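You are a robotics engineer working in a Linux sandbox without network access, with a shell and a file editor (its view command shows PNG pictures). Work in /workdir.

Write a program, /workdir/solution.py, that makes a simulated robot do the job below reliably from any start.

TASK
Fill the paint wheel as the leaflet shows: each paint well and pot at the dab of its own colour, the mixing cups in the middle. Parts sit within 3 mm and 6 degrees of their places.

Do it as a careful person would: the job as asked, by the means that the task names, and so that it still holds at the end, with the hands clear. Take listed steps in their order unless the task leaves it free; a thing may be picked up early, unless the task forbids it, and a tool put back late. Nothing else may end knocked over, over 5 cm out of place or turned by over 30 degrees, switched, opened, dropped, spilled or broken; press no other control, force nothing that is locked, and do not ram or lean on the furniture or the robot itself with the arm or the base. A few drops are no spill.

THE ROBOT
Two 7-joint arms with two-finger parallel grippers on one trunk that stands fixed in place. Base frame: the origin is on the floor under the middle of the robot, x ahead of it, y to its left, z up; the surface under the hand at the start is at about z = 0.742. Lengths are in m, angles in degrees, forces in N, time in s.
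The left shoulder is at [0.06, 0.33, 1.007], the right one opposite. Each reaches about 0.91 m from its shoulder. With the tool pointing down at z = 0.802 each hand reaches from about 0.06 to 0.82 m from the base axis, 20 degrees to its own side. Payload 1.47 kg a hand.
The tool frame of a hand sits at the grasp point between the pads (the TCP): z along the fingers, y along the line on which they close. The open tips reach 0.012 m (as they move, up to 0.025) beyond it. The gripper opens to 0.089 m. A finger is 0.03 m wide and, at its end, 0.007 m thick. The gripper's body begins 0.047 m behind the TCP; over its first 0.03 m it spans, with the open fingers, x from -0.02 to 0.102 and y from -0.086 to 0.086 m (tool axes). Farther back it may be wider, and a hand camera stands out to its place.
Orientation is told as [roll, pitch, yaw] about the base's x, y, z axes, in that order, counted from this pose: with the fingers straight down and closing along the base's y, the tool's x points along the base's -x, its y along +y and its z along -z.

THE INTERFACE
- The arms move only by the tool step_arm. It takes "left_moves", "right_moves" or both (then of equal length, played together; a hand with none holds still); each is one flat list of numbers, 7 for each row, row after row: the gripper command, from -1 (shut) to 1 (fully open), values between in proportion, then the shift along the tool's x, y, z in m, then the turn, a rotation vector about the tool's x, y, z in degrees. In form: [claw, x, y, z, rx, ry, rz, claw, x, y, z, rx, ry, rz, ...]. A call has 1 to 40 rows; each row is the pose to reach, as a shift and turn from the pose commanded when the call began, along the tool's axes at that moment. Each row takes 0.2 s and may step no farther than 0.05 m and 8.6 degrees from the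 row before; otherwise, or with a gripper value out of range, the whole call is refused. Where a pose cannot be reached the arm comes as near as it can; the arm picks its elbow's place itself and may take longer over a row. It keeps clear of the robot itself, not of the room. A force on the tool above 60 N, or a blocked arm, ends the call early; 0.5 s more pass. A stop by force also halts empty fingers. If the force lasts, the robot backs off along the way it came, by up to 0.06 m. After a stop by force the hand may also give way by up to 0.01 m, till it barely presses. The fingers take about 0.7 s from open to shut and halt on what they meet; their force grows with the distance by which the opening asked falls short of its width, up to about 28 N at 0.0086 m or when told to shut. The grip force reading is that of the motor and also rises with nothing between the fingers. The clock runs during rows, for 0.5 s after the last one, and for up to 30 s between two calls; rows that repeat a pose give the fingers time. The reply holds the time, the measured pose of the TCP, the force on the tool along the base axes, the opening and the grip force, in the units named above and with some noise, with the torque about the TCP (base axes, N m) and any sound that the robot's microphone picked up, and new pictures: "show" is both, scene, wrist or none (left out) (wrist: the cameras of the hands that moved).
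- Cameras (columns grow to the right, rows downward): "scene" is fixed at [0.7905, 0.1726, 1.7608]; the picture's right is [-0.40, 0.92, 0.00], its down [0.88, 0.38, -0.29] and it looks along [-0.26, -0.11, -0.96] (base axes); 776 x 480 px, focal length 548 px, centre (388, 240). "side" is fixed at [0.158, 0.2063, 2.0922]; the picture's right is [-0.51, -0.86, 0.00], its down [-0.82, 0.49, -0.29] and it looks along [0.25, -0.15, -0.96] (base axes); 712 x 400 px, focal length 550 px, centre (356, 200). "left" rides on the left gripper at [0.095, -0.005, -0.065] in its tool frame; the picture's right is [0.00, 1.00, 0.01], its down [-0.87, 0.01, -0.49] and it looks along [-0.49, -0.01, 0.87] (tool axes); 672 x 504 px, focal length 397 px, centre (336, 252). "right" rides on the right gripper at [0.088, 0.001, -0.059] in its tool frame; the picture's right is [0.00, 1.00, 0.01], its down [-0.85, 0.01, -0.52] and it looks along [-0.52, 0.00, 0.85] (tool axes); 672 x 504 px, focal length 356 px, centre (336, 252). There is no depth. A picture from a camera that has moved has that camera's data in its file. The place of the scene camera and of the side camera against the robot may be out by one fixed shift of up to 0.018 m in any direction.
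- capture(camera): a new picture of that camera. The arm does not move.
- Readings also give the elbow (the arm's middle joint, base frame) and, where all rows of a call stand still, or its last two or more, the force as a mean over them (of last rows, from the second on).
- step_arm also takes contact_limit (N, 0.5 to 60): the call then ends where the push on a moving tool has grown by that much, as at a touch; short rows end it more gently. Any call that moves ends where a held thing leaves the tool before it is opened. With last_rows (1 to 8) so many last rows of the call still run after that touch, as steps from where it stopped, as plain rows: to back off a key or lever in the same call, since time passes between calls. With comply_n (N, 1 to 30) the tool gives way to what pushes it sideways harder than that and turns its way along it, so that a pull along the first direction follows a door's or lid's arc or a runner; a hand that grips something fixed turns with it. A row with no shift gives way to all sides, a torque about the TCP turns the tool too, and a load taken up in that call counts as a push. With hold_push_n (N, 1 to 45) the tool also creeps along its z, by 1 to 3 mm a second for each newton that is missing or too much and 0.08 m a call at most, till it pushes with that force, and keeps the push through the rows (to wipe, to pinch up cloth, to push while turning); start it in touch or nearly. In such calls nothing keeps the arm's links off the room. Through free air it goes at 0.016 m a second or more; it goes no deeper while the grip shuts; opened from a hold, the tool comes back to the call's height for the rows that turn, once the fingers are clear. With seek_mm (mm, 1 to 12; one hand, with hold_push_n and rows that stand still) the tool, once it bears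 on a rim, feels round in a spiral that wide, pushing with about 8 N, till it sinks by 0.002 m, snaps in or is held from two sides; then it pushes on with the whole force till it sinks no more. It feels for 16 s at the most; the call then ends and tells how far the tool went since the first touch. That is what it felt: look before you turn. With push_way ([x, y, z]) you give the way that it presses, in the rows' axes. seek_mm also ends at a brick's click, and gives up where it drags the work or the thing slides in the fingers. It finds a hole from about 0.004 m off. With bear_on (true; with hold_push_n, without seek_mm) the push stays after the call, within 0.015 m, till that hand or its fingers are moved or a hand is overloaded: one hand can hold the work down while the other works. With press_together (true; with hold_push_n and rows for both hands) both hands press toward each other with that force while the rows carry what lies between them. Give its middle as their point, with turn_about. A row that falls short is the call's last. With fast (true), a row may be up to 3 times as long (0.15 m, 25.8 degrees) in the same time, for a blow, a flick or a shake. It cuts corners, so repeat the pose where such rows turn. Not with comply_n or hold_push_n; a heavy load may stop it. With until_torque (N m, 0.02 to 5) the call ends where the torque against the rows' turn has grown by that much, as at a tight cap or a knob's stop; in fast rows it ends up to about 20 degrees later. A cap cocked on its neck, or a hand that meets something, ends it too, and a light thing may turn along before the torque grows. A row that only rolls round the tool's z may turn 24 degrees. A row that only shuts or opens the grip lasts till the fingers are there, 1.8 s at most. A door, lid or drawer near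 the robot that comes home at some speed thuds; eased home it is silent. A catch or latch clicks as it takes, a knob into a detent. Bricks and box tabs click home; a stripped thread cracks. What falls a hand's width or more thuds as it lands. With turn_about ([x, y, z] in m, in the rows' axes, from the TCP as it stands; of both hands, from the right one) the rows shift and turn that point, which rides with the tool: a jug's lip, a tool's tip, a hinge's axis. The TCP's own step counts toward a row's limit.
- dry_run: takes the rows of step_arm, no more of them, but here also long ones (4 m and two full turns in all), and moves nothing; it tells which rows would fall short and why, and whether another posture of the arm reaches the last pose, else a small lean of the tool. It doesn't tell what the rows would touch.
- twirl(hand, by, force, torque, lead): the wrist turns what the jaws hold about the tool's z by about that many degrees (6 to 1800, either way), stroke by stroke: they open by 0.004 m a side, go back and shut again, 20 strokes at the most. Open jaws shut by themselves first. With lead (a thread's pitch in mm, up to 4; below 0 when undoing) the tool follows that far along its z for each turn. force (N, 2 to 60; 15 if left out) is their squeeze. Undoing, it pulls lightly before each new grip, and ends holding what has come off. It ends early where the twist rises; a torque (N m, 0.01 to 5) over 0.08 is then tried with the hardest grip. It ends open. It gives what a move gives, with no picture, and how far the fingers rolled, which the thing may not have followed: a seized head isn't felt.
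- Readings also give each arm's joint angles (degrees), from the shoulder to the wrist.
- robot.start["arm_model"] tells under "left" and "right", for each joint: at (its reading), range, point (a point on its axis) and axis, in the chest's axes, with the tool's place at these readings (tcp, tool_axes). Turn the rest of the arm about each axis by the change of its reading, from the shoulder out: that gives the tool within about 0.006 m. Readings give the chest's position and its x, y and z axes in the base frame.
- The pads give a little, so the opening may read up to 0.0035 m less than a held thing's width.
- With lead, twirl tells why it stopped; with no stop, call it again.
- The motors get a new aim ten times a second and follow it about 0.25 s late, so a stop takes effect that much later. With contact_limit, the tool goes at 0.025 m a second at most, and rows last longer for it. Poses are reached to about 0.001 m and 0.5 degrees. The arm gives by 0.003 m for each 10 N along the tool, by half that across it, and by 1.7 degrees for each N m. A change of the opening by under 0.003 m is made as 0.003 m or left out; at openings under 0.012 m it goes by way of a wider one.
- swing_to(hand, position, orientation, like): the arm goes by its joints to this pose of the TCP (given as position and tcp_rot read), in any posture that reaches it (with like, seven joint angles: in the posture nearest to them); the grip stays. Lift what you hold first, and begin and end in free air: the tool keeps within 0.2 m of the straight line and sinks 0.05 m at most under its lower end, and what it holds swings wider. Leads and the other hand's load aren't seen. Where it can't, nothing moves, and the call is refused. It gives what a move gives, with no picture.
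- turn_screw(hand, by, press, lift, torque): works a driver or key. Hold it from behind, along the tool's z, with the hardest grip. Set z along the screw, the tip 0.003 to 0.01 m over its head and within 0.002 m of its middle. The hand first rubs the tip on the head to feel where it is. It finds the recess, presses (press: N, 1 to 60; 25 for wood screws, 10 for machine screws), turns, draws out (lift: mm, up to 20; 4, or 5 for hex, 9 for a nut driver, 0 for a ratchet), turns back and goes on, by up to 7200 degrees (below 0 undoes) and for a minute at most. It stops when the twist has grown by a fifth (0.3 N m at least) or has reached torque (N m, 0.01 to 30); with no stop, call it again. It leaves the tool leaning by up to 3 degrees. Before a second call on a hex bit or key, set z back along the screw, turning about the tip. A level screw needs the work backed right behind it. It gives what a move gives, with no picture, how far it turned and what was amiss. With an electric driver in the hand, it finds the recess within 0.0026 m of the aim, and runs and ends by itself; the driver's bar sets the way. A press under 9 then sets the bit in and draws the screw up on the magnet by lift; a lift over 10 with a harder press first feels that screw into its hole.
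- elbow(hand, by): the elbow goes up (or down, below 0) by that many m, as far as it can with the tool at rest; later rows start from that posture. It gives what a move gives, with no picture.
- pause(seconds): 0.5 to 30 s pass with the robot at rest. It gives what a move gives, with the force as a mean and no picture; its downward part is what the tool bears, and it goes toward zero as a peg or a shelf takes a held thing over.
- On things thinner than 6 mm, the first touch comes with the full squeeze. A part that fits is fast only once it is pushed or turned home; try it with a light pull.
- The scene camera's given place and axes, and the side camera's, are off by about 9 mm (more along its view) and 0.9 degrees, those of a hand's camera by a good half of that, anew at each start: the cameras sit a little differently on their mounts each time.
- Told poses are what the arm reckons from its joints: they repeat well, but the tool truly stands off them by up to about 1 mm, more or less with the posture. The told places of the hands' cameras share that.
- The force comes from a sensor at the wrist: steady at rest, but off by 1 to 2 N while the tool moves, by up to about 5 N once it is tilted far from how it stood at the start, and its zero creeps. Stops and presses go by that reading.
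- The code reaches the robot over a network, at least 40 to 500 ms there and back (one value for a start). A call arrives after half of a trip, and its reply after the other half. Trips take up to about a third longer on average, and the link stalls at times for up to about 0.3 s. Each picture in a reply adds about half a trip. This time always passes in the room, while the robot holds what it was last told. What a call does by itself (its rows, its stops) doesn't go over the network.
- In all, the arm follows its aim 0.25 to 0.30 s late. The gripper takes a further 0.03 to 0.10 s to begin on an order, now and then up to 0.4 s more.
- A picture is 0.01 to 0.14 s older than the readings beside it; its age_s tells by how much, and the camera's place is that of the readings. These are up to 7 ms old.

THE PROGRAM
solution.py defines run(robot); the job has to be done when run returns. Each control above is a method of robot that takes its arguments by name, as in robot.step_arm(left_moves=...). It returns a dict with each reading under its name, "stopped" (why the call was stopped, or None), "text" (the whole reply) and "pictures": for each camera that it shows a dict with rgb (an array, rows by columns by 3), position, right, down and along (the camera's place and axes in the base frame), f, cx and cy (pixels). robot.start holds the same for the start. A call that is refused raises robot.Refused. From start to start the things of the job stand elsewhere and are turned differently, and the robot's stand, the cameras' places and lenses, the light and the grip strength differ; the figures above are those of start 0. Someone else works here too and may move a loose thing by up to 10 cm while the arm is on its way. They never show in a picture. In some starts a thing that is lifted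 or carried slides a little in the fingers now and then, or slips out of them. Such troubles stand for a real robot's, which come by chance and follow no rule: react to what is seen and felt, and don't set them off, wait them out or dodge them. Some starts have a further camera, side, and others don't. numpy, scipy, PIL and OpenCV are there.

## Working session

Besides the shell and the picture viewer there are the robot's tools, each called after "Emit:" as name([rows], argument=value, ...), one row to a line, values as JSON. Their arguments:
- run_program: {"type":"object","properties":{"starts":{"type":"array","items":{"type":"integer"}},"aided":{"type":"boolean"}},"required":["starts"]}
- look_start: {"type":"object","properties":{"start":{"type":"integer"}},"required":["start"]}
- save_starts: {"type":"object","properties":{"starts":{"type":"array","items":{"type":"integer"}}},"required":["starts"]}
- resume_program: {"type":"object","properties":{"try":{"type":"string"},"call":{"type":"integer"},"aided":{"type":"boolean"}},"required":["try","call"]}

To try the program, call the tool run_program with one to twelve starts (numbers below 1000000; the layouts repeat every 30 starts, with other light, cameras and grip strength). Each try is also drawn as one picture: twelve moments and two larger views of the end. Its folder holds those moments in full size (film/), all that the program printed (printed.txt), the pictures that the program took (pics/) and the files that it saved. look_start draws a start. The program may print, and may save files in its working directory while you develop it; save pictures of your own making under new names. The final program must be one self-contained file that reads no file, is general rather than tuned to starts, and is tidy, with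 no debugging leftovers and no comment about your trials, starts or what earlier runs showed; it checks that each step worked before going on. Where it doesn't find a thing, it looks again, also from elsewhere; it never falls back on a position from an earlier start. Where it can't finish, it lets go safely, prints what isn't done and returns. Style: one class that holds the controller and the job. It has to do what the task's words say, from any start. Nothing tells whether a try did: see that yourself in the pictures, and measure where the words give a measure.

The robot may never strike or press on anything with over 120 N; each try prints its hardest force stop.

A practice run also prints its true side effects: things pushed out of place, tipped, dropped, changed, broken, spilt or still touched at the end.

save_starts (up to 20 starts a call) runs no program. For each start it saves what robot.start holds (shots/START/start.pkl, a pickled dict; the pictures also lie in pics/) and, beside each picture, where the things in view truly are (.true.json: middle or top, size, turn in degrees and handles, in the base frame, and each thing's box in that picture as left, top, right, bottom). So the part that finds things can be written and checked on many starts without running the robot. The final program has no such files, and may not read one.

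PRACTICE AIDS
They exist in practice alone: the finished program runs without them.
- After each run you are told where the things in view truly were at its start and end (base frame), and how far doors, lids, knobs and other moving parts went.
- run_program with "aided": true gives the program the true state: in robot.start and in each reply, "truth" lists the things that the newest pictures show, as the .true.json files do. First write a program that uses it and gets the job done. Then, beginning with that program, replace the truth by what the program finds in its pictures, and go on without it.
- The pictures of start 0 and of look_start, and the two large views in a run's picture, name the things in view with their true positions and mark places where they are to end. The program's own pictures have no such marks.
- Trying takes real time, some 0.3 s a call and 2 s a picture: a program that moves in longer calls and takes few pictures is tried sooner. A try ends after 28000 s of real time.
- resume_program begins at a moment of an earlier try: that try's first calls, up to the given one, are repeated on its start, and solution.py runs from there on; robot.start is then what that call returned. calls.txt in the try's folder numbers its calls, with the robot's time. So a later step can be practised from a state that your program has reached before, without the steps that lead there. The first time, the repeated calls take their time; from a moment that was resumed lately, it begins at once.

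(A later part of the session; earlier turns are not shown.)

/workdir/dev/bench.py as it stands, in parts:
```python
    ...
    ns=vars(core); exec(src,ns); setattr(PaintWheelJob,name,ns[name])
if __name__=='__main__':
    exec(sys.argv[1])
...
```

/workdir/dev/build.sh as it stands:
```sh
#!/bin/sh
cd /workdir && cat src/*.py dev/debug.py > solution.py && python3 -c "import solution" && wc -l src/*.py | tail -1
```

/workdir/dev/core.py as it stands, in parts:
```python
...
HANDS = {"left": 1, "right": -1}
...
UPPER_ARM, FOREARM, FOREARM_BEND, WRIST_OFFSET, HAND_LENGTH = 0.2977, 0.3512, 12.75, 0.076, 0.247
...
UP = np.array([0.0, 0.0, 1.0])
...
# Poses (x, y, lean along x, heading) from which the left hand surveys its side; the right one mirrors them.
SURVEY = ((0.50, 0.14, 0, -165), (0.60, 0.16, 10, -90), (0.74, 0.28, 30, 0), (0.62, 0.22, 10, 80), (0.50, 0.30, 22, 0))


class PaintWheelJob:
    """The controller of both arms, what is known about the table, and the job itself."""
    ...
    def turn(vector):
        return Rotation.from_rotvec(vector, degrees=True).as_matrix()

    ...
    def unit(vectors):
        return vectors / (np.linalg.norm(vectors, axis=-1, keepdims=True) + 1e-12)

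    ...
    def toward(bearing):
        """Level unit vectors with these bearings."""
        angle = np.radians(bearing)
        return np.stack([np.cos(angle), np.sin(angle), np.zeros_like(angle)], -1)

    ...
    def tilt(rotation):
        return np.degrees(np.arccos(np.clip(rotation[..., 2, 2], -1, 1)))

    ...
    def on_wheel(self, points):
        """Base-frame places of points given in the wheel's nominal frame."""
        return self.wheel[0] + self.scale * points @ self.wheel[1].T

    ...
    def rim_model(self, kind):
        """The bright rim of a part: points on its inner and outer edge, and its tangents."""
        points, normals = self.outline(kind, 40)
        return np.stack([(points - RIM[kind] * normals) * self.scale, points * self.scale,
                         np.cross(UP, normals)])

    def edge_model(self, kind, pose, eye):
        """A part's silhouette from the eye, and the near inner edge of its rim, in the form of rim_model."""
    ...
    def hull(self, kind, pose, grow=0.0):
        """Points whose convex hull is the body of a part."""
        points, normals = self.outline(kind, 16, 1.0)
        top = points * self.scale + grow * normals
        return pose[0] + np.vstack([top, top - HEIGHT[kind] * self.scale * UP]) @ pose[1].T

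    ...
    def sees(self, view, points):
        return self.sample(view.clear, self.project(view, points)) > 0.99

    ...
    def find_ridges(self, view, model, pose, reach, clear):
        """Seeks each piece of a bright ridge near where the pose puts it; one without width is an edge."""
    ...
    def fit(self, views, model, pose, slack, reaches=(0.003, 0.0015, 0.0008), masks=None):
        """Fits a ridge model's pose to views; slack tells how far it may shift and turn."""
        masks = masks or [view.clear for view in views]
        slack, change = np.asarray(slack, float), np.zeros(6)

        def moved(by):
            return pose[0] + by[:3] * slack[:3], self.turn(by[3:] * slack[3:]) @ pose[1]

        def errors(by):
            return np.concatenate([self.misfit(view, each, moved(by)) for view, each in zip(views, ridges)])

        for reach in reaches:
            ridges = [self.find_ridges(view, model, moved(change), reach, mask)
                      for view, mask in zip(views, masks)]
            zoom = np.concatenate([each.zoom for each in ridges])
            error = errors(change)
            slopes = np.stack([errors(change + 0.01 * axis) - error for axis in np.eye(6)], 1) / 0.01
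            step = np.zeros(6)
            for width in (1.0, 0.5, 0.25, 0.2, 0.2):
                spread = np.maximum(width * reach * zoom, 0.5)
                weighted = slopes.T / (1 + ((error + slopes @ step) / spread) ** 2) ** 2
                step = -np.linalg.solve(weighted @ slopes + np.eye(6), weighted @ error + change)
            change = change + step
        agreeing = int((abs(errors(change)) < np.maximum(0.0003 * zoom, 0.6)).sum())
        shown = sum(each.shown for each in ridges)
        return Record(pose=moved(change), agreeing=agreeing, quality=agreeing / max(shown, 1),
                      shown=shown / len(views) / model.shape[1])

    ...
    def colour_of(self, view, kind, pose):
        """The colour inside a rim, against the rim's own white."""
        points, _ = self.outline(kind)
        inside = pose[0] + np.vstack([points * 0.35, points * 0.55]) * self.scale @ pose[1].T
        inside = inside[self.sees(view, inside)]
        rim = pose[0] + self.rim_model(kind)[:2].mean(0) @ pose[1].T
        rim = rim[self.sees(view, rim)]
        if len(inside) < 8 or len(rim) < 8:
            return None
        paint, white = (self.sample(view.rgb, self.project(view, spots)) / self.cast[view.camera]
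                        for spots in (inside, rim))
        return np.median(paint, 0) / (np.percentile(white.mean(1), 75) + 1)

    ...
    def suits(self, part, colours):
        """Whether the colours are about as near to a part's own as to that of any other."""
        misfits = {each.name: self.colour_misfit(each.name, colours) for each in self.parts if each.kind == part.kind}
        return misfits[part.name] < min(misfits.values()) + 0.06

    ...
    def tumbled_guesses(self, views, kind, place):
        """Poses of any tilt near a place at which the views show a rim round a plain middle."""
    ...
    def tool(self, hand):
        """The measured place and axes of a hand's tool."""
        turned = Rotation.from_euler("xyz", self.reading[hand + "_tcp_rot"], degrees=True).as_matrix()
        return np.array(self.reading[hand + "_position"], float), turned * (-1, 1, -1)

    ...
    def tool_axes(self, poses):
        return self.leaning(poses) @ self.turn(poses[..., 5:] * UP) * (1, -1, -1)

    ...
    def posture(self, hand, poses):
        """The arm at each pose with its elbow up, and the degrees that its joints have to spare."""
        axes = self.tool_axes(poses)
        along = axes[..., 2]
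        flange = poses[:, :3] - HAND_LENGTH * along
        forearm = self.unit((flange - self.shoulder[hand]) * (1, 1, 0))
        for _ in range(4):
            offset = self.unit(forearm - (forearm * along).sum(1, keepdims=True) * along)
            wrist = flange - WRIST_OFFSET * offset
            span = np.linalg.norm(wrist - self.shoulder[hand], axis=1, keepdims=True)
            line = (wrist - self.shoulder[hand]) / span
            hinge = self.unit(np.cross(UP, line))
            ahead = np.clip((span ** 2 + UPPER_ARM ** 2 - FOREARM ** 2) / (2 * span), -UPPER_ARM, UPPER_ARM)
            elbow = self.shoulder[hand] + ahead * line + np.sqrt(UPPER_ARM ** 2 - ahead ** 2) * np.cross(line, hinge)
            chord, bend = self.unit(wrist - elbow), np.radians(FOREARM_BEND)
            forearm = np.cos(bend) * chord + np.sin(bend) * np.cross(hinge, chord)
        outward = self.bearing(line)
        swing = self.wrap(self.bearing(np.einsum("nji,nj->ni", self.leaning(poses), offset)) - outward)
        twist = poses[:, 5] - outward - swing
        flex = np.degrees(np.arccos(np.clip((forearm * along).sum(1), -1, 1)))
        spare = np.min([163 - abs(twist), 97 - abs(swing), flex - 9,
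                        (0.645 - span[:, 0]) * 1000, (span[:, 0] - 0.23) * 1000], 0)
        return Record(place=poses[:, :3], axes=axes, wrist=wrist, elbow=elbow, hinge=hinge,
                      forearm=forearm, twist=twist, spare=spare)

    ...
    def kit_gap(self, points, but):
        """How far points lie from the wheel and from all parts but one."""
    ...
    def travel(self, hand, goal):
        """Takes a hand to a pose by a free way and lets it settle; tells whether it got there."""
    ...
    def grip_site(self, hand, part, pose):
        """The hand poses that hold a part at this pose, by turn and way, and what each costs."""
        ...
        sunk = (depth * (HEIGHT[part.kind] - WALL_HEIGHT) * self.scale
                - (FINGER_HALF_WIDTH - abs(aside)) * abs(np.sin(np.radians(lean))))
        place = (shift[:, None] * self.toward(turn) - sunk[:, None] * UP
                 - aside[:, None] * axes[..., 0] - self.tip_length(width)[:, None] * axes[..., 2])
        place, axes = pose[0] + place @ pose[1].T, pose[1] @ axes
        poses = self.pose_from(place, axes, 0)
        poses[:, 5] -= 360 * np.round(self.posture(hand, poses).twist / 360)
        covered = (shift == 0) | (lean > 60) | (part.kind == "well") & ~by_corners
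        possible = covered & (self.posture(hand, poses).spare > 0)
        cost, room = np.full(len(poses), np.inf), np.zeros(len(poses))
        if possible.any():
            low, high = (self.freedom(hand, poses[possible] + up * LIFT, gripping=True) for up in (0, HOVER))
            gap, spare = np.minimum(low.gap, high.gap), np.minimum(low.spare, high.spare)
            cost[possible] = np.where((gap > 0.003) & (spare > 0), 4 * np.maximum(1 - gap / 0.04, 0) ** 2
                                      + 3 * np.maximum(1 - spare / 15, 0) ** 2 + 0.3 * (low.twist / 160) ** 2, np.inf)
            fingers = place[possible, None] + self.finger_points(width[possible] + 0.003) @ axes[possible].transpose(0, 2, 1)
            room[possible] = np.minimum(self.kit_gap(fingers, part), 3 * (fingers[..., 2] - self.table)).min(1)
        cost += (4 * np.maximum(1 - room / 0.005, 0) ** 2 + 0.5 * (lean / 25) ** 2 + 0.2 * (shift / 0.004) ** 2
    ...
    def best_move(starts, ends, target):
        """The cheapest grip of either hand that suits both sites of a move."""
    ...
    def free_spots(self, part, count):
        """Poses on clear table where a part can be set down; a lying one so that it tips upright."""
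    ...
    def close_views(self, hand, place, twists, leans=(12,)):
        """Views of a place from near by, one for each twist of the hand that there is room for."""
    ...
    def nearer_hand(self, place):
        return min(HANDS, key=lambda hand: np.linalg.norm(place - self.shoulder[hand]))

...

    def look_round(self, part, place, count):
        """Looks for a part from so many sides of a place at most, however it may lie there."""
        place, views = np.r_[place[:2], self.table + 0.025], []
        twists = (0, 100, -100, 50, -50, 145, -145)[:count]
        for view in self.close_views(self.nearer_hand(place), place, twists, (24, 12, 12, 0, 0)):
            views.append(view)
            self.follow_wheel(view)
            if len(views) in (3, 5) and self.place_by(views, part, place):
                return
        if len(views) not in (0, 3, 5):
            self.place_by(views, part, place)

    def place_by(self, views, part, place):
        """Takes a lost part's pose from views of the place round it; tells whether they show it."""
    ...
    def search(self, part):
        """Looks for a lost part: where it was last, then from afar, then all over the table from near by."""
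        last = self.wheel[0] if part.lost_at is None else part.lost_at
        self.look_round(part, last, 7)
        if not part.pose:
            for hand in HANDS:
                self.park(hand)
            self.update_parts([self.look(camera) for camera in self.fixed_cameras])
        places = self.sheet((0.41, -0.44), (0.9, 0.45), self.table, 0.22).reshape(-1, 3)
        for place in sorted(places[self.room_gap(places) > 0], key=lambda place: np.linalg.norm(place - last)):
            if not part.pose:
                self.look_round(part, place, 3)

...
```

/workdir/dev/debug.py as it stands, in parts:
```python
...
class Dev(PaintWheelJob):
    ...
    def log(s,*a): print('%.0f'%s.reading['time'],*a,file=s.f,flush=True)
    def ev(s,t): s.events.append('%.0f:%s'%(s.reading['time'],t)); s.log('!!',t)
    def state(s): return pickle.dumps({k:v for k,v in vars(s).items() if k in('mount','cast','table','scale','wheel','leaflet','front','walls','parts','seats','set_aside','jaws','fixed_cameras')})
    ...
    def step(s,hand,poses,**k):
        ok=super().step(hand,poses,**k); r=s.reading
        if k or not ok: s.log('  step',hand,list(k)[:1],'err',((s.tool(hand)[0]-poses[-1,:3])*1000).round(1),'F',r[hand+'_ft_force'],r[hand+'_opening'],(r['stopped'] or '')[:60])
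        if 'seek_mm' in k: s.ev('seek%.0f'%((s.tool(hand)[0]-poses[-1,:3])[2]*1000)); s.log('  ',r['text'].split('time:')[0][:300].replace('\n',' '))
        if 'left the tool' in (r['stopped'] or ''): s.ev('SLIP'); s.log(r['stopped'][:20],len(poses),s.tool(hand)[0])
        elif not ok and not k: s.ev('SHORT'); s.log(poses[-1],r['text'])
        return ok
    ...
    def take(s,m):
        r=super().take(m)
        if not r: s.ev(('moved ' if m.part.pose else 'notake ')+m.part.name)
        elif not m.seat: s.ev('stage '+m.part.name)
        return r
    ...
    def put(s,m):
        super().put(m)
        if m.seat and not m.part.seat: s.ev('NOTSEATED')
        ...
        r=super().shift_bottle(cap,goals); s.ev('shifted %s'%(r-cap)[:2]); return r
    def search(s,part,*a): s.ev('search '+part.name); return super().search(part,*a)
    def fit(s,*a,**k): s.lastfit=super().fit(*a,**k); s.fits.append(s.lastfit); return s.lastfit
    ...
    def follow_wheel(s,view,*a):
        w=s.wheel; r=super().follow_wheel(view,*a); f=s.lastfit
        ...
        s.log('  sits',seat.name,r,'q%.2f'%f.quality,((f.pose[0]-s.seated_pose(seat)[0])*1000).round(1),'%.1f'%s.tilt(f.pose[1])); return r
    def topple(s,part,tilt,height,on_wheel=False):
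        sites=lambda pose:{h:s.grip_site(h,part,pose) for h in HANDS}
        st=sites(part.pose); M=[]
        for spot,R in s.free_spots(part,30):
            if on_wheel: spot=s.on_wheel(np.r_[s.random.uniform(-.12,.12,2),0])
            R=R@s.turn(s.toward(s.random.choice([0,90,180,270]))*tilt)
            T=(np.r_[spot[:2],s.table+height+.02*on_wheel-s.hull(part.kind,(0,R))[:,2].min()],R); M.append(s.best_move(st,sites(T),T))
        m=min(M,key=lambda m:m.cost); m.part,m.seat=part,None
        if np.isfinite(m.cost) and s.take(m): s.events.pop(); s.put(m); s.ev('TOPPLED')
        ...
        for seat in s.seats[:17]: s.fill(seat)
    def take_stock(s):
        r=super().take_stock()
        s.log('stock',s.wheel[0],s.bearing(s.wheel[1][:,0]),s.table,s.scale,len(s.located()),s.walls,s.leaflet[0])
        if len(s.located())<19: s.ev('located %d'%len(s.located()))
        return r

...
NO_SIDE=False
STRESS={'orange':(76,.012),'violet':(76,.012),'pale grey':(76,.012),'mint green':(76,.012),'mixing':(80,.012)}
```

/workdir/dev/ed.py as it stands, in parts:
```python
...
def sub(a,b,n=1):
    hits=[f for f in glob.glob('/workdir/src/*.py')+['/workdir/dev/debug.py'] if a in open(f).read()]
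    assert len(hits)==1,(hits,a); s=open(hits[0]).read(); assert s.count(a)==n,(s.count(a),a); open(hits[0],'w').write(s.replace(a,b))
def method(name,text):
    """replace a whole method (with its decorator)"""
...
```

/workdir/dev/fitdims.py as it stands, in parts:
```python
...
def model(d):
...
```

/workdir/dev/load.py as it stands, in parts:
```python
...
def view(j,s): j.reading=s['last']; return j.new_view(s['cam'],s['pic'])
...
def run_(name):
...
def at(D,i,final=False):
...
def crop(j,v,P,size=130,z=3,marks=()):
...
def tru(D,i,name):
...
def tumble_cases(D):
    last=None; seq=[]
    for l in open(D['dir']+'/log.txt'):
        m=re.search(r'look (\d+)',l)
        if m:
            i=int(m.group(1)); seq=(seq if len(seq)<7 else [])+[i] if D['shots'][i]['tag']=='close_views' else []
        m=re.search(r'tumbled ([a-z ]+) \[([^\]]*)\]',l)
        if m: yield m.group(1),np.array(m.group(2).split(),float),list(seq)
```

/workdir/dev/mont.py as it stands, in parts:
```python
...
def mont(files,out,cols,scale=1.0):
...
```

View /workdir/view/a.png

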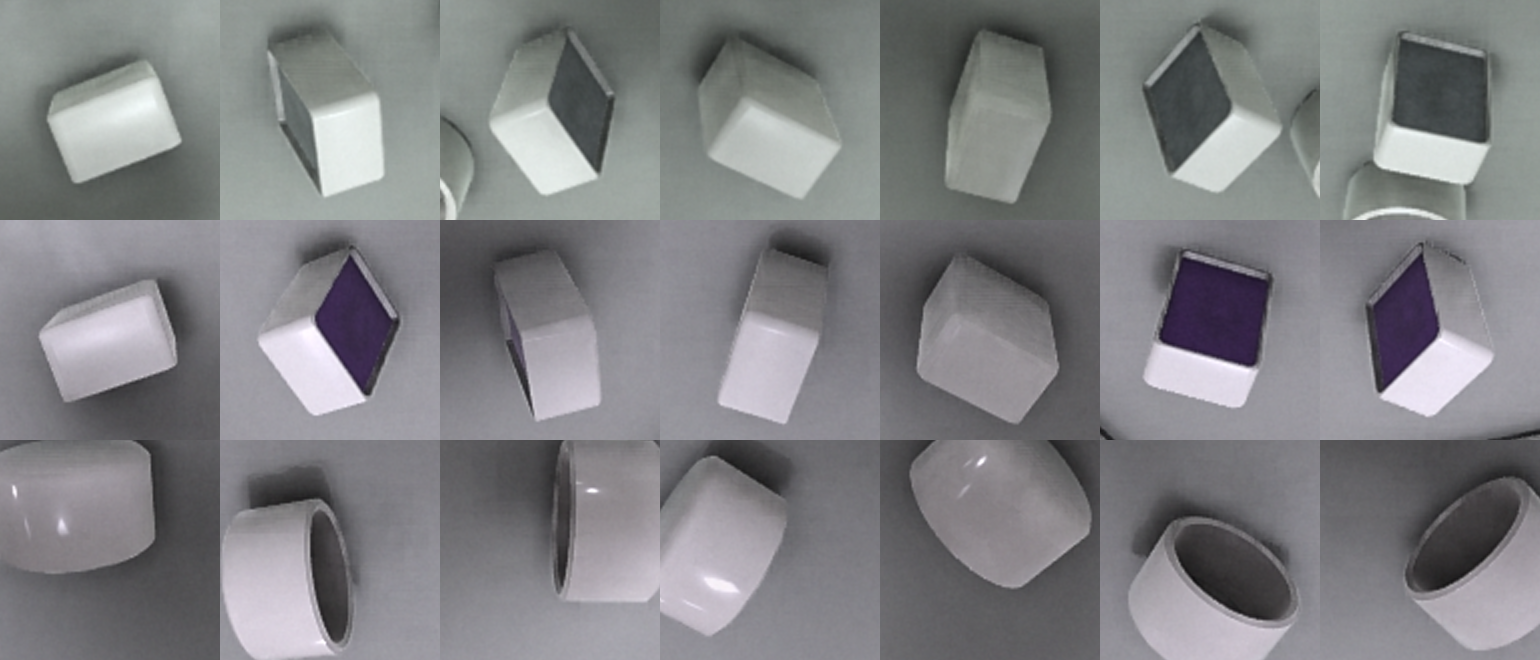

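```bash
cd /workdir/dev && cat > t24.py <<'E'
from load import *
for st,name,place,seq in ((16,'pale grey',[0.404,0.085,0.769],range(30,37)),(16,'violet',[ 0.446,-0.171,0.769],range(88,95)),(16,'mixing',[ 0.352,-0.147,0.769],range(115,122)),(26,'sap green',[.72,.23,.76],range(64,71))):
  D=run_(st); V=[at(D,i)[1] for i in seq]; j=at(D,seq[-1])[0]; part=[p for p in j.parts if p.name==name and not p.pose][0]
  for n in (5,7):
    views=V[:n]; G=j.tumbled_guesses(views,part.kind,np.array(place)); out=[]
    for k,pose in enumerate(G):
        facing = [view for view in views if j.unit(view.place - pose[0]) @ pose[1][:, 2] > 0.15]
        if len(facing) < 2 or j.kit_gap(j.hull(part.kind, pose).mean(0), None) < 0.003: continue
        fit = j.fit(facing, j.rim_model(part.kind), pose, (0.003, 0.003, 0.003, 8, 8, 8))
        C=[c for c in [j.colour_of(view, part.kind, fit.pose) for view in facing] if c is not None]
        out.append((fit.agreeing,round(fit.quality,2),k,len(facing),fit.pose[0],int(j.tilt(fit.pose[1])),np.mean(C,0) if C else None,C and j.suits(part,C)))
    print(name,n,len(G))
    for o in sorted(out,key=lambda o:-o[0]*o[1])[:2]: print('   ',*o)
m=[]
for d in sorted(glob.glob('/workdir/runs/01[2-7]_*/log.txt')):
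    for a,b in re.findall(r'plan .* cost \d\S+ \S+ \[(.*?)\] \[(.*?)\]',open(d).read()):
        for x in (a,b):
            p=np.array(x.split(),float); m.append(((p[:3]-HAND_LENGTH*j.tool_axes(p)[:,2])[0],np.hypot(*p[3:5])))
m=np.array(m); print(np.sort(m[:,0])[:10],np.sort(m[:,1])[-10:])
E
python3 t24.py
```

```text
pale grey 5 120
    29 0.97 7 2 [0.418 0.083 0.764] 94 [0.453 0.472 0.475] False
    41 0.31 57 4 [0.285 0.016 0.794] 91 [1.04  0.956 0.832] True
pale grey 7 118
    76 0.69 0 3 [0.416 0.081 0.766] 91 [0.402 0.423 0.433] False
    66 0.33 61 6 [0.422 0.078 0.768] 58 [0.669 0.676 0.671] True
violet 5 120
    20 1.0 44 2 [ 0.535 -0.057  0.801] 79 [1.016 1.015 1.02 ] False
    19 0.95 22 2 [ 0.549 -0.052  0.796] 82 [0.881 0.878 0.884] False
violet 7 120
    81 0.68 0 3 [ 0.456 -0.163  0.766] 92 [0.342 0.256 0.431] True
    19 0.95 95 2 [ 0.549 -0.052  0.796] 82 [0.881 0.878 0.884] False
mixing 5 16
    4 0.19 8 2 [ 0.437 -0.26   0.782] 63 [0.47  1.067 1.136] True
mixing 7 19
    60 0.67 0 3 [ 0.349 -0.137  0.768] 90 [0.391 0.387 0.369] True
    60 0.67 1 3 [ 0.348 -0.138  0.768] 90 [0.383 0.379 0.362] True
sap green 5 79
    28 0.7 62 2 [0.724 0.244 0.747] 85 [0.872 0.873 0.861] False
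    36 0.4 16 3 [0.717 0.258 0.749] 84 [0.983 0.979 0.976] False
sap green 7 105
    80 0.8 14 3 [0.714 0.258 0.749] 90 [0.314 0.479 0.272] True
    76 0.76 15 3 [0.714 0.258 0.748] 90 [0.315 0.48  0.272] True
[0.189 0.322 0.33  0.352 0.36  0.362 0.364 0.369 0.372 0.376] [44.003 44.007 44.008 44.026 47.999 47.999 48.    48.007 52.    52.001]
```

```bash
cd /workdir/dev && python3 - <<'E'
from ed import *
method('look_round','''    def look_round(self, part, place, rounds=LOOKING_ROUNDS):
        """Looks for a part from several sides of a place, however it may lie there."""
        place, views = np.r_[place[:2], self.table + 0.025], []
        for twists, leans, depth in rounds:
            for view in self.close_views(self.nearer_hand(place), place - depth * UP, twists, leans):
                views.append(view)
                self.follow_wheel(view)
            if views and self.place_by(views, part, place):
                return
''')
sub("self.look_round(part, last, 7)","self.look_round(part, last)")
sub("self.look_round(part, place, 3)","self.look_round(part, place, LOOKING_ROUNDS[:1])")
sub('''(0.62, 0.22, 10, 80), (0.50, 0.30, 22, 0))
''','''(0.62, 0.22, 10, 80), (0.50, 0.30, 22, 0))
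# Rounds of looking for a lost part: the hand's twists and leans, and how far under the place its camera aims.
LOOKING_ROUNDS = (((0, 100, -100), (24, 12, 12), 0), ((-145, -65, 0, 65, 145), (12, 0, 0, 0, 12), 0.07))
''')
sub('''flex - 9,
''','''flex - 9, (flange[:, 0] - 0.22) * 1000,
''')
sub('''        possible = covered & (self.posture(hand, poses).spare > 0)
''','''        possible = covered & (self.tilt(-axes) < 53) & (self.posture(hand, poses).spare > 0)
''')
sub('''        return np.median(paint, 0) / (np.percentile(white.mean(1), 75) + 1)''','''        light = 0.68 + 0.32 * pose[1][2, 2]
        return np.median(paint, 0) / light / (np.percentile(white.mean(1), 75) + 1)''')
s=open('debug.py').read()
a=s.index('    def topple('); b=s.index('    def take_stock(s)')
s=s[:a]+'''    def topple(s,part):
        sites=lambda pose:{h:s.grip_site(h,part,pose) for h in HANDS}
        rg=np.random.default_rng(int(s.reading['time']*10)); tilt=rg.uniform(*STRESS[0]); height=rg.uniform(*STRESS[1]); on=rg.uniform()<STRESS[2]
        st=sites(part.pose); M=[]
        for spot,R in s.free_spots(part,30):
            if on: spot=s.on_wheel(np.r_[rg.uniform(-.15,.15,2),0])
            R=R@s.turn(s.toward(rg.choice([0,90,180,270]))*tilt)
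            T=(np.r_[spot[:2],s.table+height+.015*on-s.hull(part.kind,(0,R))[:,2].min()],R); M.append(s.best_move(st,sites(T),T))
            if M[-1].cost<8: break
        m=min(M,key=lambda m:m.cost); m.part,m.seat=part,None
        if np.isfinite(m.cost) and PaintWheelJob.take(s,m):
            if not s.travel(m.hand,m.leave): return s.put(m)
            s.jaws[m.hand]=m.width+.012; s.step(m.hand,m.leave+np.outer((.3,.7,1,1),np.r_[rg.uniform(-.025,.025,2),0,0,0,0])); part.lost_at=s.tool(m.hand)[0]
            t=[x for x in s.robot.capture(camera=m.hand).get('truth') or [] if x['name'].startswith(part.name)]
            s.ev('DROP %s t%s'%(part.name[:4],t[0]['tilt'] if t else '?'))
    def fill(s,seat):
        p=[p for p in s.parts if p.name==seat.name and not p.seat and p.pose]
        if STRESS and p and not hasattr(p[0],'dropped'): p[0].dropped=1; s.topple(p[0])
        super().fill(seat)
    def look_round(s,part,place,*a):
        if not (STRESS and a): super().look_round(part,place,*a)
'''+s[b:]
s=s[:s.index('STRESS={')]+'STRESS=((0,0),(.06,.14),.9)\n'
s=s.replace("def search(s,part,*a): s.ev('search '+part.name)","def search(s,part,*a): s.log('search '+part.name)").replace("s.events.append('%.0f:%s'%(s.reading['time'],t))","s.events.append(t)").replace("[:1100]","[:1300]")
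open('debug.py','w').write(s)
s=open('load.py').read().replace("len(seq)<7","len(seq)<8"); open('load.py','w').write(s)
E
./build.sh; python3 -c "
from load import *
D=run_(16); print(type(D['shots'][30]['truth']))"
```

```text
 1559 total
<class 'list'>
```

Emit:
run_program(starts=[23,16,29], aided=true)

```text
start 23: the program ran to its end; ended at 2820 s after 1621 calls; force stops 0; side effects: wheel pot green was dropped, not set down; picture: runs/019_start23/film.png
truly, at the start (base frame, m): paint wheel base middle [0.697, 0.044, 0.759], turned -98.0 degrees; lemon yellow paint well middle [0.877, 0.251, 0.759], turned -84.0 degrees; ochre paint well middle [0.74, 0.224, 0.759], turned 73.0 degrees; orange paint well middle [0.79, 0.387, 0.759], turned -37.0 degrees; scarlet paint well middle [0.576, -0.136, 0.759], turned -57.0 degrees; rose paint well middle [0.742, -0.166, 0.759], turned -81.0 degrees; violet paint well middle [0.701, -0.416, 0.759], turned 138.0 degrees; ultramarine paint well middle [0.646, -0.218, 0.759], turned 74.0 degrees; turquoise paint well middle [0.631, 0.271, 0.759], turned -50.0 degrees; sap green paint well middle [0.4, 0.016, 0.759], turned -12.0 degrees; umber paint well middle [0.553, 0.237, 0.759], turned -122.0 degrees; pale grey paint well middle [0.598, -0.296, 0.759], turned -160.0 degrees; lamp black paint well middle [0.756, 0.295, 0.759], turned 49.0 degrees; sky blue gouache pot middle [0.464, -0.278, 0.761], turned 115.0 degrees; mint green gouache pot middle [0.728, -0.225, 0.761], turned 70.0 degrees; crimson gouache pot middle [0.531, -0.219, 0.761], turned -14.0 degrees
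truly, at the end (base frame, m): paint wheel base middle [0.696, 0.044, 0.759], turned -98.0 degrees; lemon yellow paint well middle [0.788, 0.031, 0.771], turned 172.0 degrees; ochre paint well middle [0.769, -0.014, 0.771], turned -38.0 degrees; orange paint well middle [0.731, -0.042, 0.771], turned 112.0 degrees; scarlet paint well middle [0.683, -0.048, 0.771], turned -99.0 degrees; rose paint well middle [0.639, -0.029, 0.771], turned -128.0 degrees; violet paint well middle [0.853, -0.022, 0.759], turned 6.0 degrees; ultramarine paint well middle [0.605, 0.057, 0.771], turned 171.0 degrees; turquoise paint well middle [0.624, 0.102, 0.771], turned -38.0 degrees; sap green paint well middle [0.662, 0.131, 0.771], turned 112.0 degrees; umber paint well middle [0.65, 0.213, 0.766], turned -69.0 degrees; pale grey paint well middle [0.754, 0.118, 0.771], turned 52.0 degrees; lamp black paint well middle [0.889, 0.092, 0.771], turned -4.0 degrees; sky blue gouache pot middle [0.87, 0.641, 0.767], turned 57.0 degrees; mint green gouache pot middle [0.728, 0.084, 0.773], turned -112.0 degrees; crimson gouache pot middle [0.605, 0.167, 0.773], turned 39.0 degrees
Not done: lamp black well, umber well, violet well, sky blue pot, mint green pot.
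DROP scar t90; notfound; found z16 t94; stage scarlet; DROP oran t0; found z19 t0; slid3; DROP ochr t0; found z19 t0; DROP lemo t13; found z36 t13; SLIP; found z19 t0; found z19 t1; slid3; DROP viol t180; notfound; notfound; DROP rose t0; found z31 t0; DROP lamp t53; found z27 t54; noplan lamp black; noplan lamp black; DROP pale t0; found z19 t1; DROP umbe t180; notfound; notfound; DROP sap  t15; found z36 t15; SLIP; notake sap green; found z38 t0; slid3; DROP sand t?; found z34 t0; seek-3; DROP crim t?; notfound; high crimson; high crimson; high crimson; notfound; high crimson; high crimson; high crimson; notfound; notake crimson; notfound; high crimson; high crimson; high crimson; notfound; high crimson; high crimson; high crimson; notfound; slid3; high crimson; high crimson; high crimson; notfound; high crimson; high crimson; high crimson; high crimson; high crimson; high crimson; notfound; high crimson; high crimson; high crimson; notfound; slid5; DROP mint t165; notfound; notfound; DROP sky  t90; notfound; notfound; DROP mixi t?; found z36 t0; high mixing; high mixing; high mixing; slid3; high mixing; high mixing; high mixing; high mixing; high mixing; high mixing; high mixing; high mixing; high mixing; high mixing; high mixing; high mixing; high mixing; high mixing; high mi cpu 178

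start 16: the program ran to its end; ended at 1779 s after 1096 calls; force stops 0; side effects: wheel well teal was dropped, not set down; picture: runs/019_start16/film.png
truly, at the start (base frame, m): paint wheel base middle [0.701, -0.106, 0.754], turned -93.0 degrees; lemon yellow paint well middle [0.77, -0.397, 0.754], turned -84.0 degrees; ochre paint well middle [0.658, -0.303, 0.754], turned -77.0 degrees; orange paint well middle [0.596, -0.382, 0.754], turned 82.0 degrees; scarlet paint well middle [0.675, 0.112, 0.754], turned 75.0 degrees; rose paint well middle [0.714, -0.432, 0.754], turned 114.0 degrees; violet paint well middle [0.623, 0.176, 0.754], turned -50.0 degrees; ultramarine paint well middle [0.542, -0.291, 0.754], turned -63.0 degrees; turquoise paint well middle [0.43, -0.269, 0.754], turned -110.0 degrees; sap green paint well middle [0.546, -0.463, 0.754], turned 36.0 degrees; umber paint well middle [0.821, 0.098, 0.754], turned -69.0 degrees; pale grey paint well middle [0.713, -0.337, 0.754], turned 86.0 degrees; lamp black paint well middle [0.748, 0.243, 0.754], turned -13.0 degrees; sky blue gouache pot middle [0.424, -0.338, 0.755], turned 76.0 degrees; mint green gouache pot middle [0.752, 0.084, 0.755], turned 39.0 degrees; crimson gouache pot middle [0.584, 0.107, 0.755], turned 72.0 degrees
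truly, at the end (base frame, m): 
Not done: scarlet well, umber well, turquoise well, mint green pot, crimson pot.
DROP scar t180; notfound; notfound; DROP oran t0; found z19 t0; stage orange; DROP ochr t0; found z40 t0; DROP lemo t0; found z40 t1; DROP turq t180; notfound; notfound; DROP ultr t0; found z40 t0; found z20 t0; DROP rose t0; found z40 t1; DROP lamp t90; notfound; found z18 t94; stage lamp black; found z20 t1; DROP umbe t?; notfound; notfound; DROP sap  t?; found z40 t0; seek-4; DROP sand t?; found z26 t50; seek-5; DROP crim t?; found z39 t76; noplan crimson; noplan crimson; DROP mint t?; found z36 t0; noplan mint green; noplan mint green; DROP sky  t?; found z41 t25; DROP mixi t?; found z42 t13; DROP mixi t?; found z25 t0; notfound; notfound; notfound; notfound; notake umber; notfound; notfound; noplan crimson; noplan crimson; noplan mint green; noplan mint green; notfound; notfound; notfound; notfound; notfound; notfound; noplan crimson; noplan crimson; noplan mint green; noplan mint green cpu 163

start 29: the program ran to its end; ended at 7876 s after 4967 calls; force stops 1, the hardest at 60 N; side effects: wheel well grey was dropped, not set down; picture: runs/019_start29/film.png
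truly, at the start (base frame, m): paint wheel base middle [0.692, -0.077, 0.744], turned -100.0 degrees; lemon yellow paint well middle [0.63, -0.52, 0.744], turned 120.0 degrees; ochre paint well middle [0.674, 0.177, 0.744], turned -177.0 degrees; orange paint well middle [0.508, 0.328, 0.744], turned -130.0 degrees; scarlet paint well middle [0.615, -0.316, 0.744], turned 142.0 degrees; rose paint well middle [0.754, 0.246, 0.744], turned 61.0 degrees; violet paint well middle [0.682, -0.259, 0.744], turned 147.0 degrees; ultramarine paint well middle [0.589, -0.426, 0.744], turned -66.0 degrees; turquoise paint well middle [0.447, -0.18, 0.744], turned -133.0 degrees; sap green paint well middle [0.822, 0.29, 0.744], turned 44.0 degrees; umber paint well middle [0.854, 0.089, 0.744], turned 45.0 degrees; pale grey paint well middle [0.768, 0.173, 0.744], turned 37.0 degrees; lamp black paint well middle [0.487, -0.285, 0.744], turned -139.0 degrees; sky blue gouache pot middle [0.61, -0.26, 0.745], turned -171.0 degrees; mint green gouache pot middle [0.756, -0.328, 0.745], turned -131.0 degrees; crimson gouache pot middle [0.476, 0.255, 0.745], turned 71.0 degrees
truly, at the end (base frame, m): paint wheel base middle [0.689, -0.079, 0.744], turned -100.0 degrees; lemon yellow paint well middle [0.61, -0.004, 0.763], turned 154.0 degrees; ochre paint well middle [0.758, -0.138, 0.756], turned 139.0 degrees; orange paint well middle [0.719, -0.165, 0.756], turned 110.0 degrees; scarlet paint well middle [0.673, -0.168, 0.756], turned 80.0 degrees; rose paint well middle [0.631, -0.149, 0.756], turned 51.0 degrees; violet paint well middle [0.78, 0.023, 0.756], turned -116.0 degrees; ultramarine paint well middle [0.6, -0.064, 0.756], turned -11.0 degrees; turquoise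 paint well middle [0.718, -0.086, 0.76], turned -40.0 degrees; sap green paint well middle [0.658, 0.005, 0.756], turned -70.0 degrees; umber paint well middle [0.705, 0.01, 0.756], turned -100.0 degrees; pale grey paint well middle [0.855, -0.059, 0.755], turned -171.0 degrees; lamp black paint well middle [0.597, -0.195, 0.762], turned 127.0 degrees; sky blue gouache pot middle [1.106, 0.305, 0.752], turned -158.0 degrees; mint green gouache pot middle [0.812, 0.006, 0.757], turned 34.0 degrees; crimson gouache pot middle [0.726, -0.316, 0.752], turned -75.0 degrees
Not done: lemon yellow well, lamp black well, pale grey well, turquoise well, violet well, sky blue pot, crimson pot, mixing cup, mixing cup.
DROP scar t0; found z19 t1; DROP oran t0; found z19 t0; slid5; seek-1; found z18 t0; DROP lemo t180; notfound; notfound; DROP turq t0; found z38 t0; high turquoise; high turquoise; high turquoise; found z38 t1; high turquoise; high turquoise; high turquoise; found z38 t0; SLIP; notake turquoise; notfound; notfound; DROP ultr t37; found z23 t38; seek-2; high ultramarine; seek-1; high ultramarine; slid5; DROP viol t180; notfound; notfound; DROP rose t16; found z24 t16; DROP lamp t90; notfound; notfound; DROP pale t56; found z27 t55; noplan pale grey; noplan pale grey; DROP umbe t16; found z36 t16; slid3; DROP sap  t14; found z36 t14; DROP sand t?; found z22 t0; DROP crim t90; notfound; notfound; DROP mint t0; found z34 t0; DROP sky  t90; notfound; notfound; DROP mixi t?; notfound; notfound; high mixing; high mixing; high mixing; notfound; notfound; high mixing; high mixing; high mixing; notfound; notfound; high mixing; high mixing; high mixing; notfound; notfound; high mixing; high mixing; high mixing; notfound; notfound; high mixing; high mixing; high mixing; notfound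; notfound; high mixing; high mixing; high mixing; notfound; notfound; high mixing; high mixing; high mixing; notfound; notfound; high mixing; high mixing; high mixing; notfound; notfound; high mixing; high mixing; hi cpu 747
```

```bash
cd /workdir/dev && grep -A1 "SLIP" ../runs/01[2-9]_*/log.txt | grep -v "SLIP\|^--" | sed 's/..\/runs\///;s/log.txt//' | tr '\n' ';' | sed 's/stopped in row//g;s/  */ /g'; echo; grep -h -B2 -A3 "above 60\|60 N" ../runs/019_start29/log.txt | cut -c1-200 | head -12; cat > cases.py <<'E'
from load import *
import os
def build():
    out=[]
    for d in sorted(glob.glob('/workdir/runs/01[2-9]_*/data.pkl')+glob.glob('/workdir/runs/02*/data.pkl')):
        D=run_(d.split('/')[3]); C=list(tumble_cases(D)); seen=[]
        for k,(name,place,seq) in enumerate(C):
            if not seq or k+1<len(C) and C[k+1][2][:1]==seq[:1]: continue
            if any(n==name and np.linalg.norm(p-place)<.01 for n,p in seen): continue
            seen.append((name,place)); T=[t for t in [tru(D,i,name) for i in seq] if t]
            out.append((d.split('/')[3],name,place,T[-1] if T else None,dict(D,shots=[D['shots'][i] for i in seq])))
    pickle.dump(out,open('/tmp/cases.pkl','wb'))
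def load_cases(): return pickle.load(open('/tmp/cases.pkl','rb'))
def opened(c):
    D=c[4]; n=len(D['shots']); j=at(D,n-1)[0]; P=[p for p in j.parts if p.name==c[1] and not p.pose] or [p for p in j.parts if p.name==c[1]]
    return j,[at(D,i)[1] for i in range(n)],P[0]
if __name__=='__main__':
    build(); ims=[]
    for k,c in enumerate(load_cases()):
        t=c[3]
        if t and t['tilt']<45 or not t and len(c[4]['shots'])<4: continue
        j,V,p=opened(c); P=np.array(t['centre']) if t else c[2]
        for v in ([v for v in V if j.sees(v,P)]+V)[:2]:
            im=cv2.resize(crop(j,v,P,150 if t else 400,1),(160,160),interpolation=cv2.INTER_AREA); cv2.putText(im,'%d %s %s'%(k,c[1][:5],t and t['tilt']),(2,14),0,.5,(0,255,255),1); ims.append(im)
    mont(ims,'/workdir/view/a.png',10); print(k+1)
E
python3 cases.py
```

```text
012_start0/-243 8 (ri 9 [0.444 0.083 0.855];012_start0/-1006 10 (r 11 [ 0.425 -0.043 0.853];014_start14/-176 6 (le 6 [0.589 0.33 0.849];014_start14/-690 6 (ri 6 [ 0.628 -0.203 0.851];014_start18/-383 10 (l 10 [0.487 0.092 0.849];014_start9/-624 13 (r 13 [0.724 0.036 0.861];015_start26/-419 7 (le 9 [0.719 0.208 0.838];015_start28/-358 8 (le 14 [0.486 0.063 0.845];018_start23/-295 9 (le 10 [0.724 0.097 0.862];019_start23/-522 6 (le 6 [0.63 0.27 0.851];019_start23/-1042 6 (le 6 [0.74 0.071 0.866];019_start29/-633 6 (ri 6 [ 0.757 -0.061 0.857];019_start29/-4510 6 (ri 6 [ 0.654 -0.264 0.835];019_start29/-6569 6 (ri 6 [ 0.64 -0.26 0.836];
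chest position: [-0.0, 0.0001, 1.0071]
chest axes: [[1.0, 0.0, 0.0], [0.0, 1.0, 0.0], [0.0, 0.0, 1.0]]
stops so far: 1, the hardest at 60 N
stopped in row 2 (right hand): the force on the tool passed its limit at 60 N (the readings are from after the stop); the commanded pose is now the measured one
7197 !! high mixing
7200   look 1232 right
7200   held q0.11 best 0.11 [-0.  -0.  -0.2] [0. 0. 0.]
--
chest position: [-0.0004, 0.0002, 1.0071]
chest axes: [[1.0, 0.0, 0.0004], [0.0, 1.0, -0.0001], [-0.0004, 0.0001, 1.0]]
stops so far: 1, the hardest at 60 N
7276 !! high mixing
101
```

View /workdir/view/a.png

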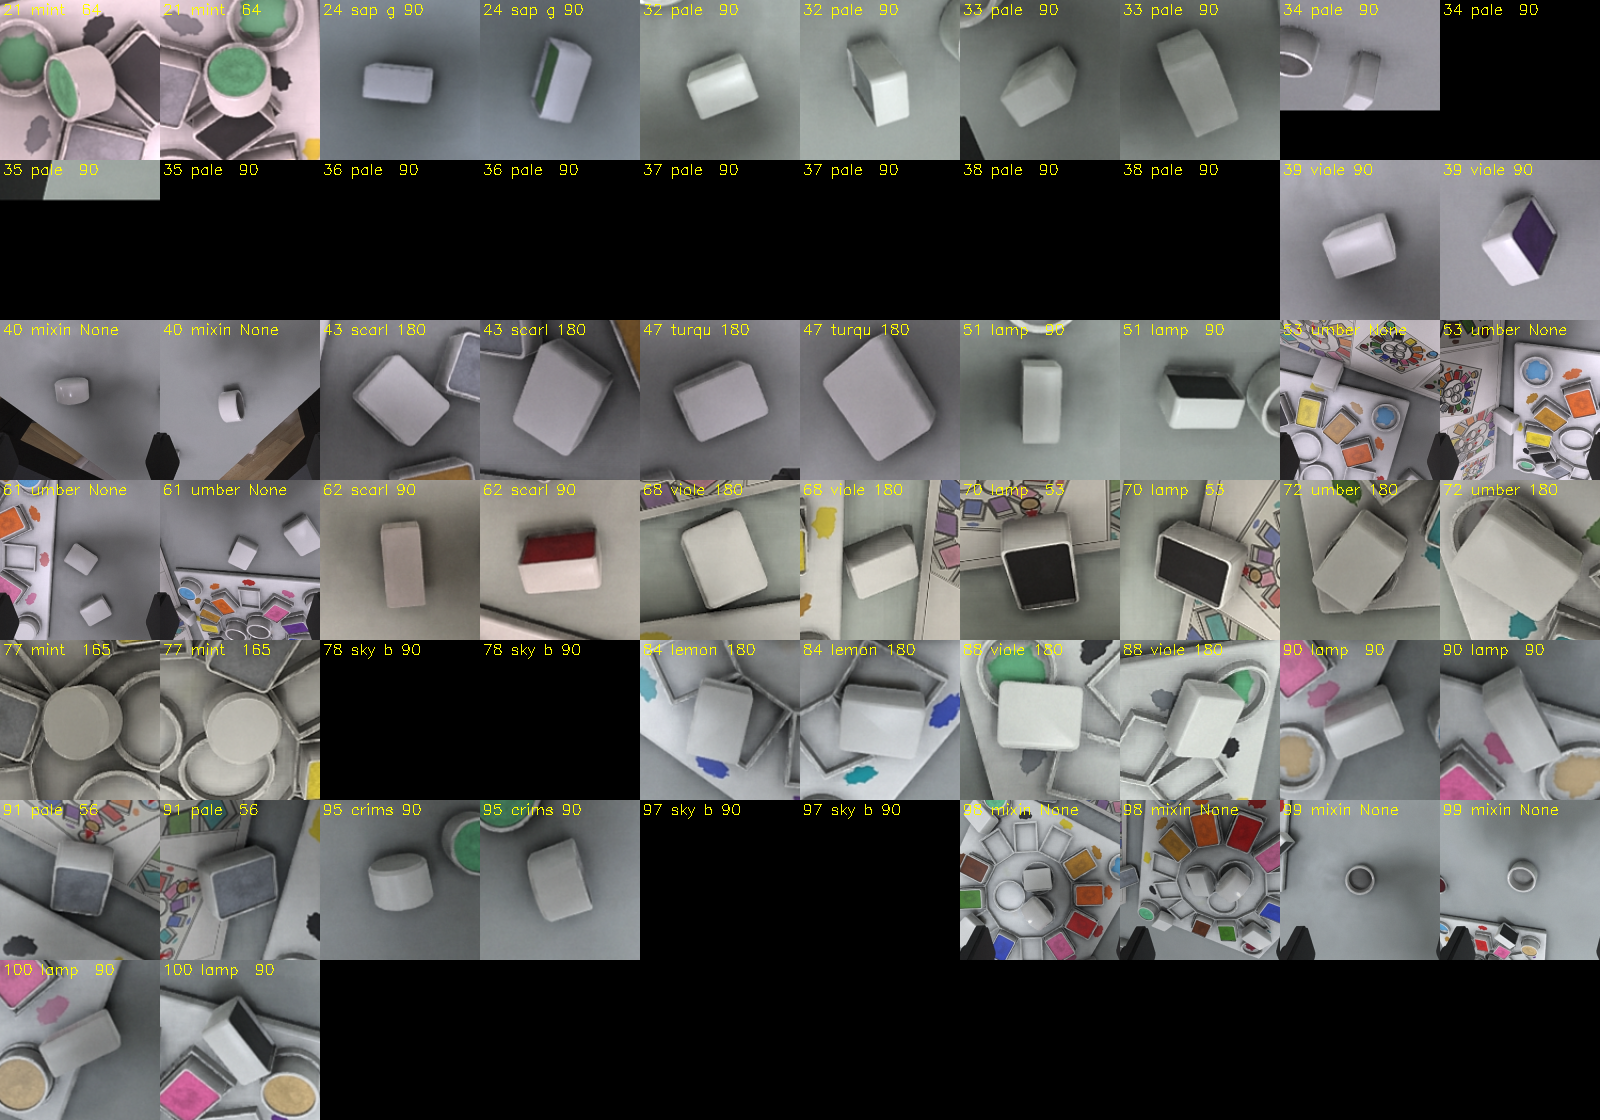

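```bash
cd /workdir/dev && python3 - <<'E'
from ed import *
sub('''        """Fits a ridge model's pose to views; slack tells how far it may shift and turn."""
        masks = masks or [view.clear for view in views]
''','''        """Fits the pose of a ridge model, or of one for each view; slack tells how far it may shift and turn."""
        masks = masks or [view.clear for view in views]
        models = model if isinstance(model, list) else [model] * len(views)
''')
sub('''            ridges = [self.find_ridges(view, model, moved(change), reach, mask)
                      for view, mask in zip(views, masks)]''','''            ridges = [self.find_ridges(view, each, moved(change), reach, mask)
                      for view, each, mask in zip(views, models, masks)]''')
sub("shown=shown / len(views) / model.shape[1])","shown=shown / sum(each.shape[1] for each in models))")
E
cat > t25.py <<'E'
from cases import *
from multiprocessing import Pool
C=load_cases()
def one(k):
    cv2.setNumThreads(1); c=C[k]; j,V,part=opened(c); t=c[3]; L=[]
    for n in sorted({3,len(V)}):
        views=V[:n]; t0=time.time(); G=j.tumbled_guesses(views,part.kind,c[2]); t1=time.time(); out=[]
        for i,pose in enumerate(G):
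            if j.kit_gap(j.hull(part.kind, pose).mean(0), None) < 0.003: continue
            fit = j.fit(views, [j.edge_model(part.kind,pose,v.place) for v in views], pose, (0.003, 0.003, 0.003, 8, 8, 8))
            mid=j.hull(part.kind,fit.pose).mean(0); good=t and np.linalg.norm(mid-t['centre'])<.005
            col=[x for x in [j.colour_of(v, part.kind, fit.pose) for v in views if j.unit(v.place - pose[0]) @ fit.pose[1][:, 2] > 0.25] if x is not None]
            out.append((bool(good),fit.agreeing,'%.2f'%fit.quality,'#%d'%i,'t%d'%j.tilt(fit.pose[1]),np.median(col,0).round(2) if col else None))
        out.sort(key=lambda o:-o[1]*float(o[2])); g=[o[1:] for o in out if o[0]][:1]; b=[o[1:] for o in out if not o[0]][:1]
        L.append('%d %s %s n%d %.0f+%.0fs G %s | B %s'%(k,c[1][:5],t and t['tilt'],n,t1-t0,time.time()-t1,' '.join(map(str,sum(g,()))),' '.join(map(str,sum(b,())))))
    return '\n'.join(L)
with Pool() as p:
    for r in p.imap(one,eval(sys.argv[1])): print(r,flush=True)
E
timeout 570 python3 t25.py 21,24,32,33,39,40,43,47,51,53,62,68,70,72,77,84,88,90,91,95,98,100
```

```text
21 mint  64 n3 1+1s G 127 0.66 #4 t62 [0.57 0.93 0.68] | B 43 0.42 #29 t63 [0.89 1.05 0.81]
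24 sap g 90 n3 2+1s G  | B 49 0.26 #93 t76 [1.41 1.41 1.39]
24 sap g 90 n7 3+3s G 230 0.66 #32 t89 [0.54 0.74 0.5 ] | B 105 0.24 #86 t86 [1.49 1.49 1.49]
32 pale  90 n3 2+1s G 76 0.47 #23 t93 [0.92 0.96 0.97] | B 67 0.59 #62 t66 None
32 pale  90 n7 3+3s G 205 0.55 #0 t89 [0.65 0.68 0.69] | B 79 0.23 #86 t91 [1.32 1.34 1.29]
33 pale  90 n3 2+0s G  | B 19 0.83 #18 t37 None
33 pale  90 n6 3+2s G  | B 97 0.47 #22 t93 [1.02 1.03 1.05]
39 viole 90 n3 2+1s G  | B 46 0.27 #26 t49 [0.25 0.69 0.74]
39 viole 90 n7 3+2s G 169 0.46 #0 t90 [0.5  0.38 0.62] | B 68 0.17 #71 t91 [1.52 1.51 1.52]
40 mixin None n3 1+0s G  | B 27 0.20 #15 t67 None
40 mixin None n7 1+0s G  | B 152 0.41 #1 t88 [0.62 0.61 0.58]
43 scarl 180 n3 2+1s G 66 0.31 #4 t9 [1.02 1.01 1.  ] | B 49 0.43 #6 t53 None
43 scarl 180 n8 3+2s G 240 0.47 #14 t1 [1.   0.99 0.98] | B 76 0.23 #98 t86 [1.33 1.33 1.34]
47 turqu 180 n3 2+1s G 94 0.47 #27 t3 [0.97 0.96 0.95] | B 92 0.48 #3 t3 [1.03 1.02 1.02]
47 turqu 180 n8 3+3s G 210 0.43 #24 t2 [0.99 0.98 0.97] | B 185 0.38 #21 t3 [1.02 1.02 1.01]
51 lamp  90 n3 2+0s G 59 0.31 #26 t5 [0.99 0.98 0.96] | B 47 0.25 #5 t50 [1.45 1.45 1.43]
51 lamp  90 n8 3+1s G 186 0.42 #0 t89 [0.35 0.36 0.35] | B 25 0.20 #30 t71 None
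53 umber None n3 2+1s G  | B 64 0.34 #113 t64 [0.69 1.03 1.02]
53 umber None n8 3+3s G  | B 104 0.28 #97 t73 [1.37 1.31 1.25]
62 scarl 90 n3 2+1s G  | B 65 0.31 #33 t67 [1.2  1.2  1.19]
62 scarl 90 n8 3+3s G 189 0.47 #4 t88 [0.71 0.26 0.28] | B 87 0.22 #107 t87 [1.46 1.46 1.46]
68 viole 180 n3 2+1s G 92 0.42 #63 t6 [1.06 1.05 1.04] | B 54 0.44 #26 t48 None
68 viole 180 n8 3+3s G  | B 130 0.28 #68 t64 [1.27 1.25 1.22]
70 lamp  53 n3 2+1s G 123 0.61 #0 t52 [0.28 0.27 0.27] | B 61 0.38 #104 t64 [1.19 1.16 1.13]
72 umber 180 n3 2+1s G  | B 61 0.34 #84 t48 [0.47 0.99 1.03]
72 umber 180 n8 3+2s G  | B 79 0.28 #25 t89 [1.78 1.75 0.66]
77 mint  165 n3 1+1s G 31 0.19 #89 t64 [1.23 1.22 1.2 ] | B 43 0.30 #100 t80 None
77 mint  165 n8 1+2s G  | B 60 0.27 #113 t86 [1.45 1.42 1.36]
84 lemon 180 n3 2+1s G  | B 60 0.30 #27 t64 [1.15 1.15 1.15]
84 lemon 180 n8 3+3s G  | B 75 0.31 #8 t92 [2.   1.52 1.51]
88 viole 180 n3 2+1s G  | B 37 0.60 #10 t47 None
88 viole 180 n8 3+3s G  | B 77 0.36 #28 t55 None
90 lamp  90 n3 2+1s G  | B 66 0.37 #21 t56 [1.52 0.85 1.15]
90 lamp  90 n8 4+2s G  | B 87 0.20 #98 t90 [1.4 1.4 1.4]
91 pale  56 n3 2+1s G 118 0.62 #5 t54 [0.63 0.65 0.69] | B 66 0.39 #118 t50 [0.91 0.93 0.91]
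95 crims 90 n3 1+1s G  | B 64 0.39 #110 t35 [0.86 0.83 0.77]
95 crims 90 n8 1+3s G  | B 95 0.28 #44 t90 [1.68 1.63 1.54]
98 mixin None n3 1+1s G  | B 52 0.27 #24 t51 [1.18 0.84 0.37]
98 mixin None n8 1+2s G  | B 97 0.21 #62 t87 [1.45 1.45 1.46]
100 lamp  90 n3 2+1s G  | B 56 0.45 #7 t16 [1.14 1.13 1.13]
100 lamp  90 n8 3+3s G 195 0.48 #3 t88 [0.36 0.38 0.37] | B 91 0.23 #62 t88 [1.79 1.19 1.19]
```

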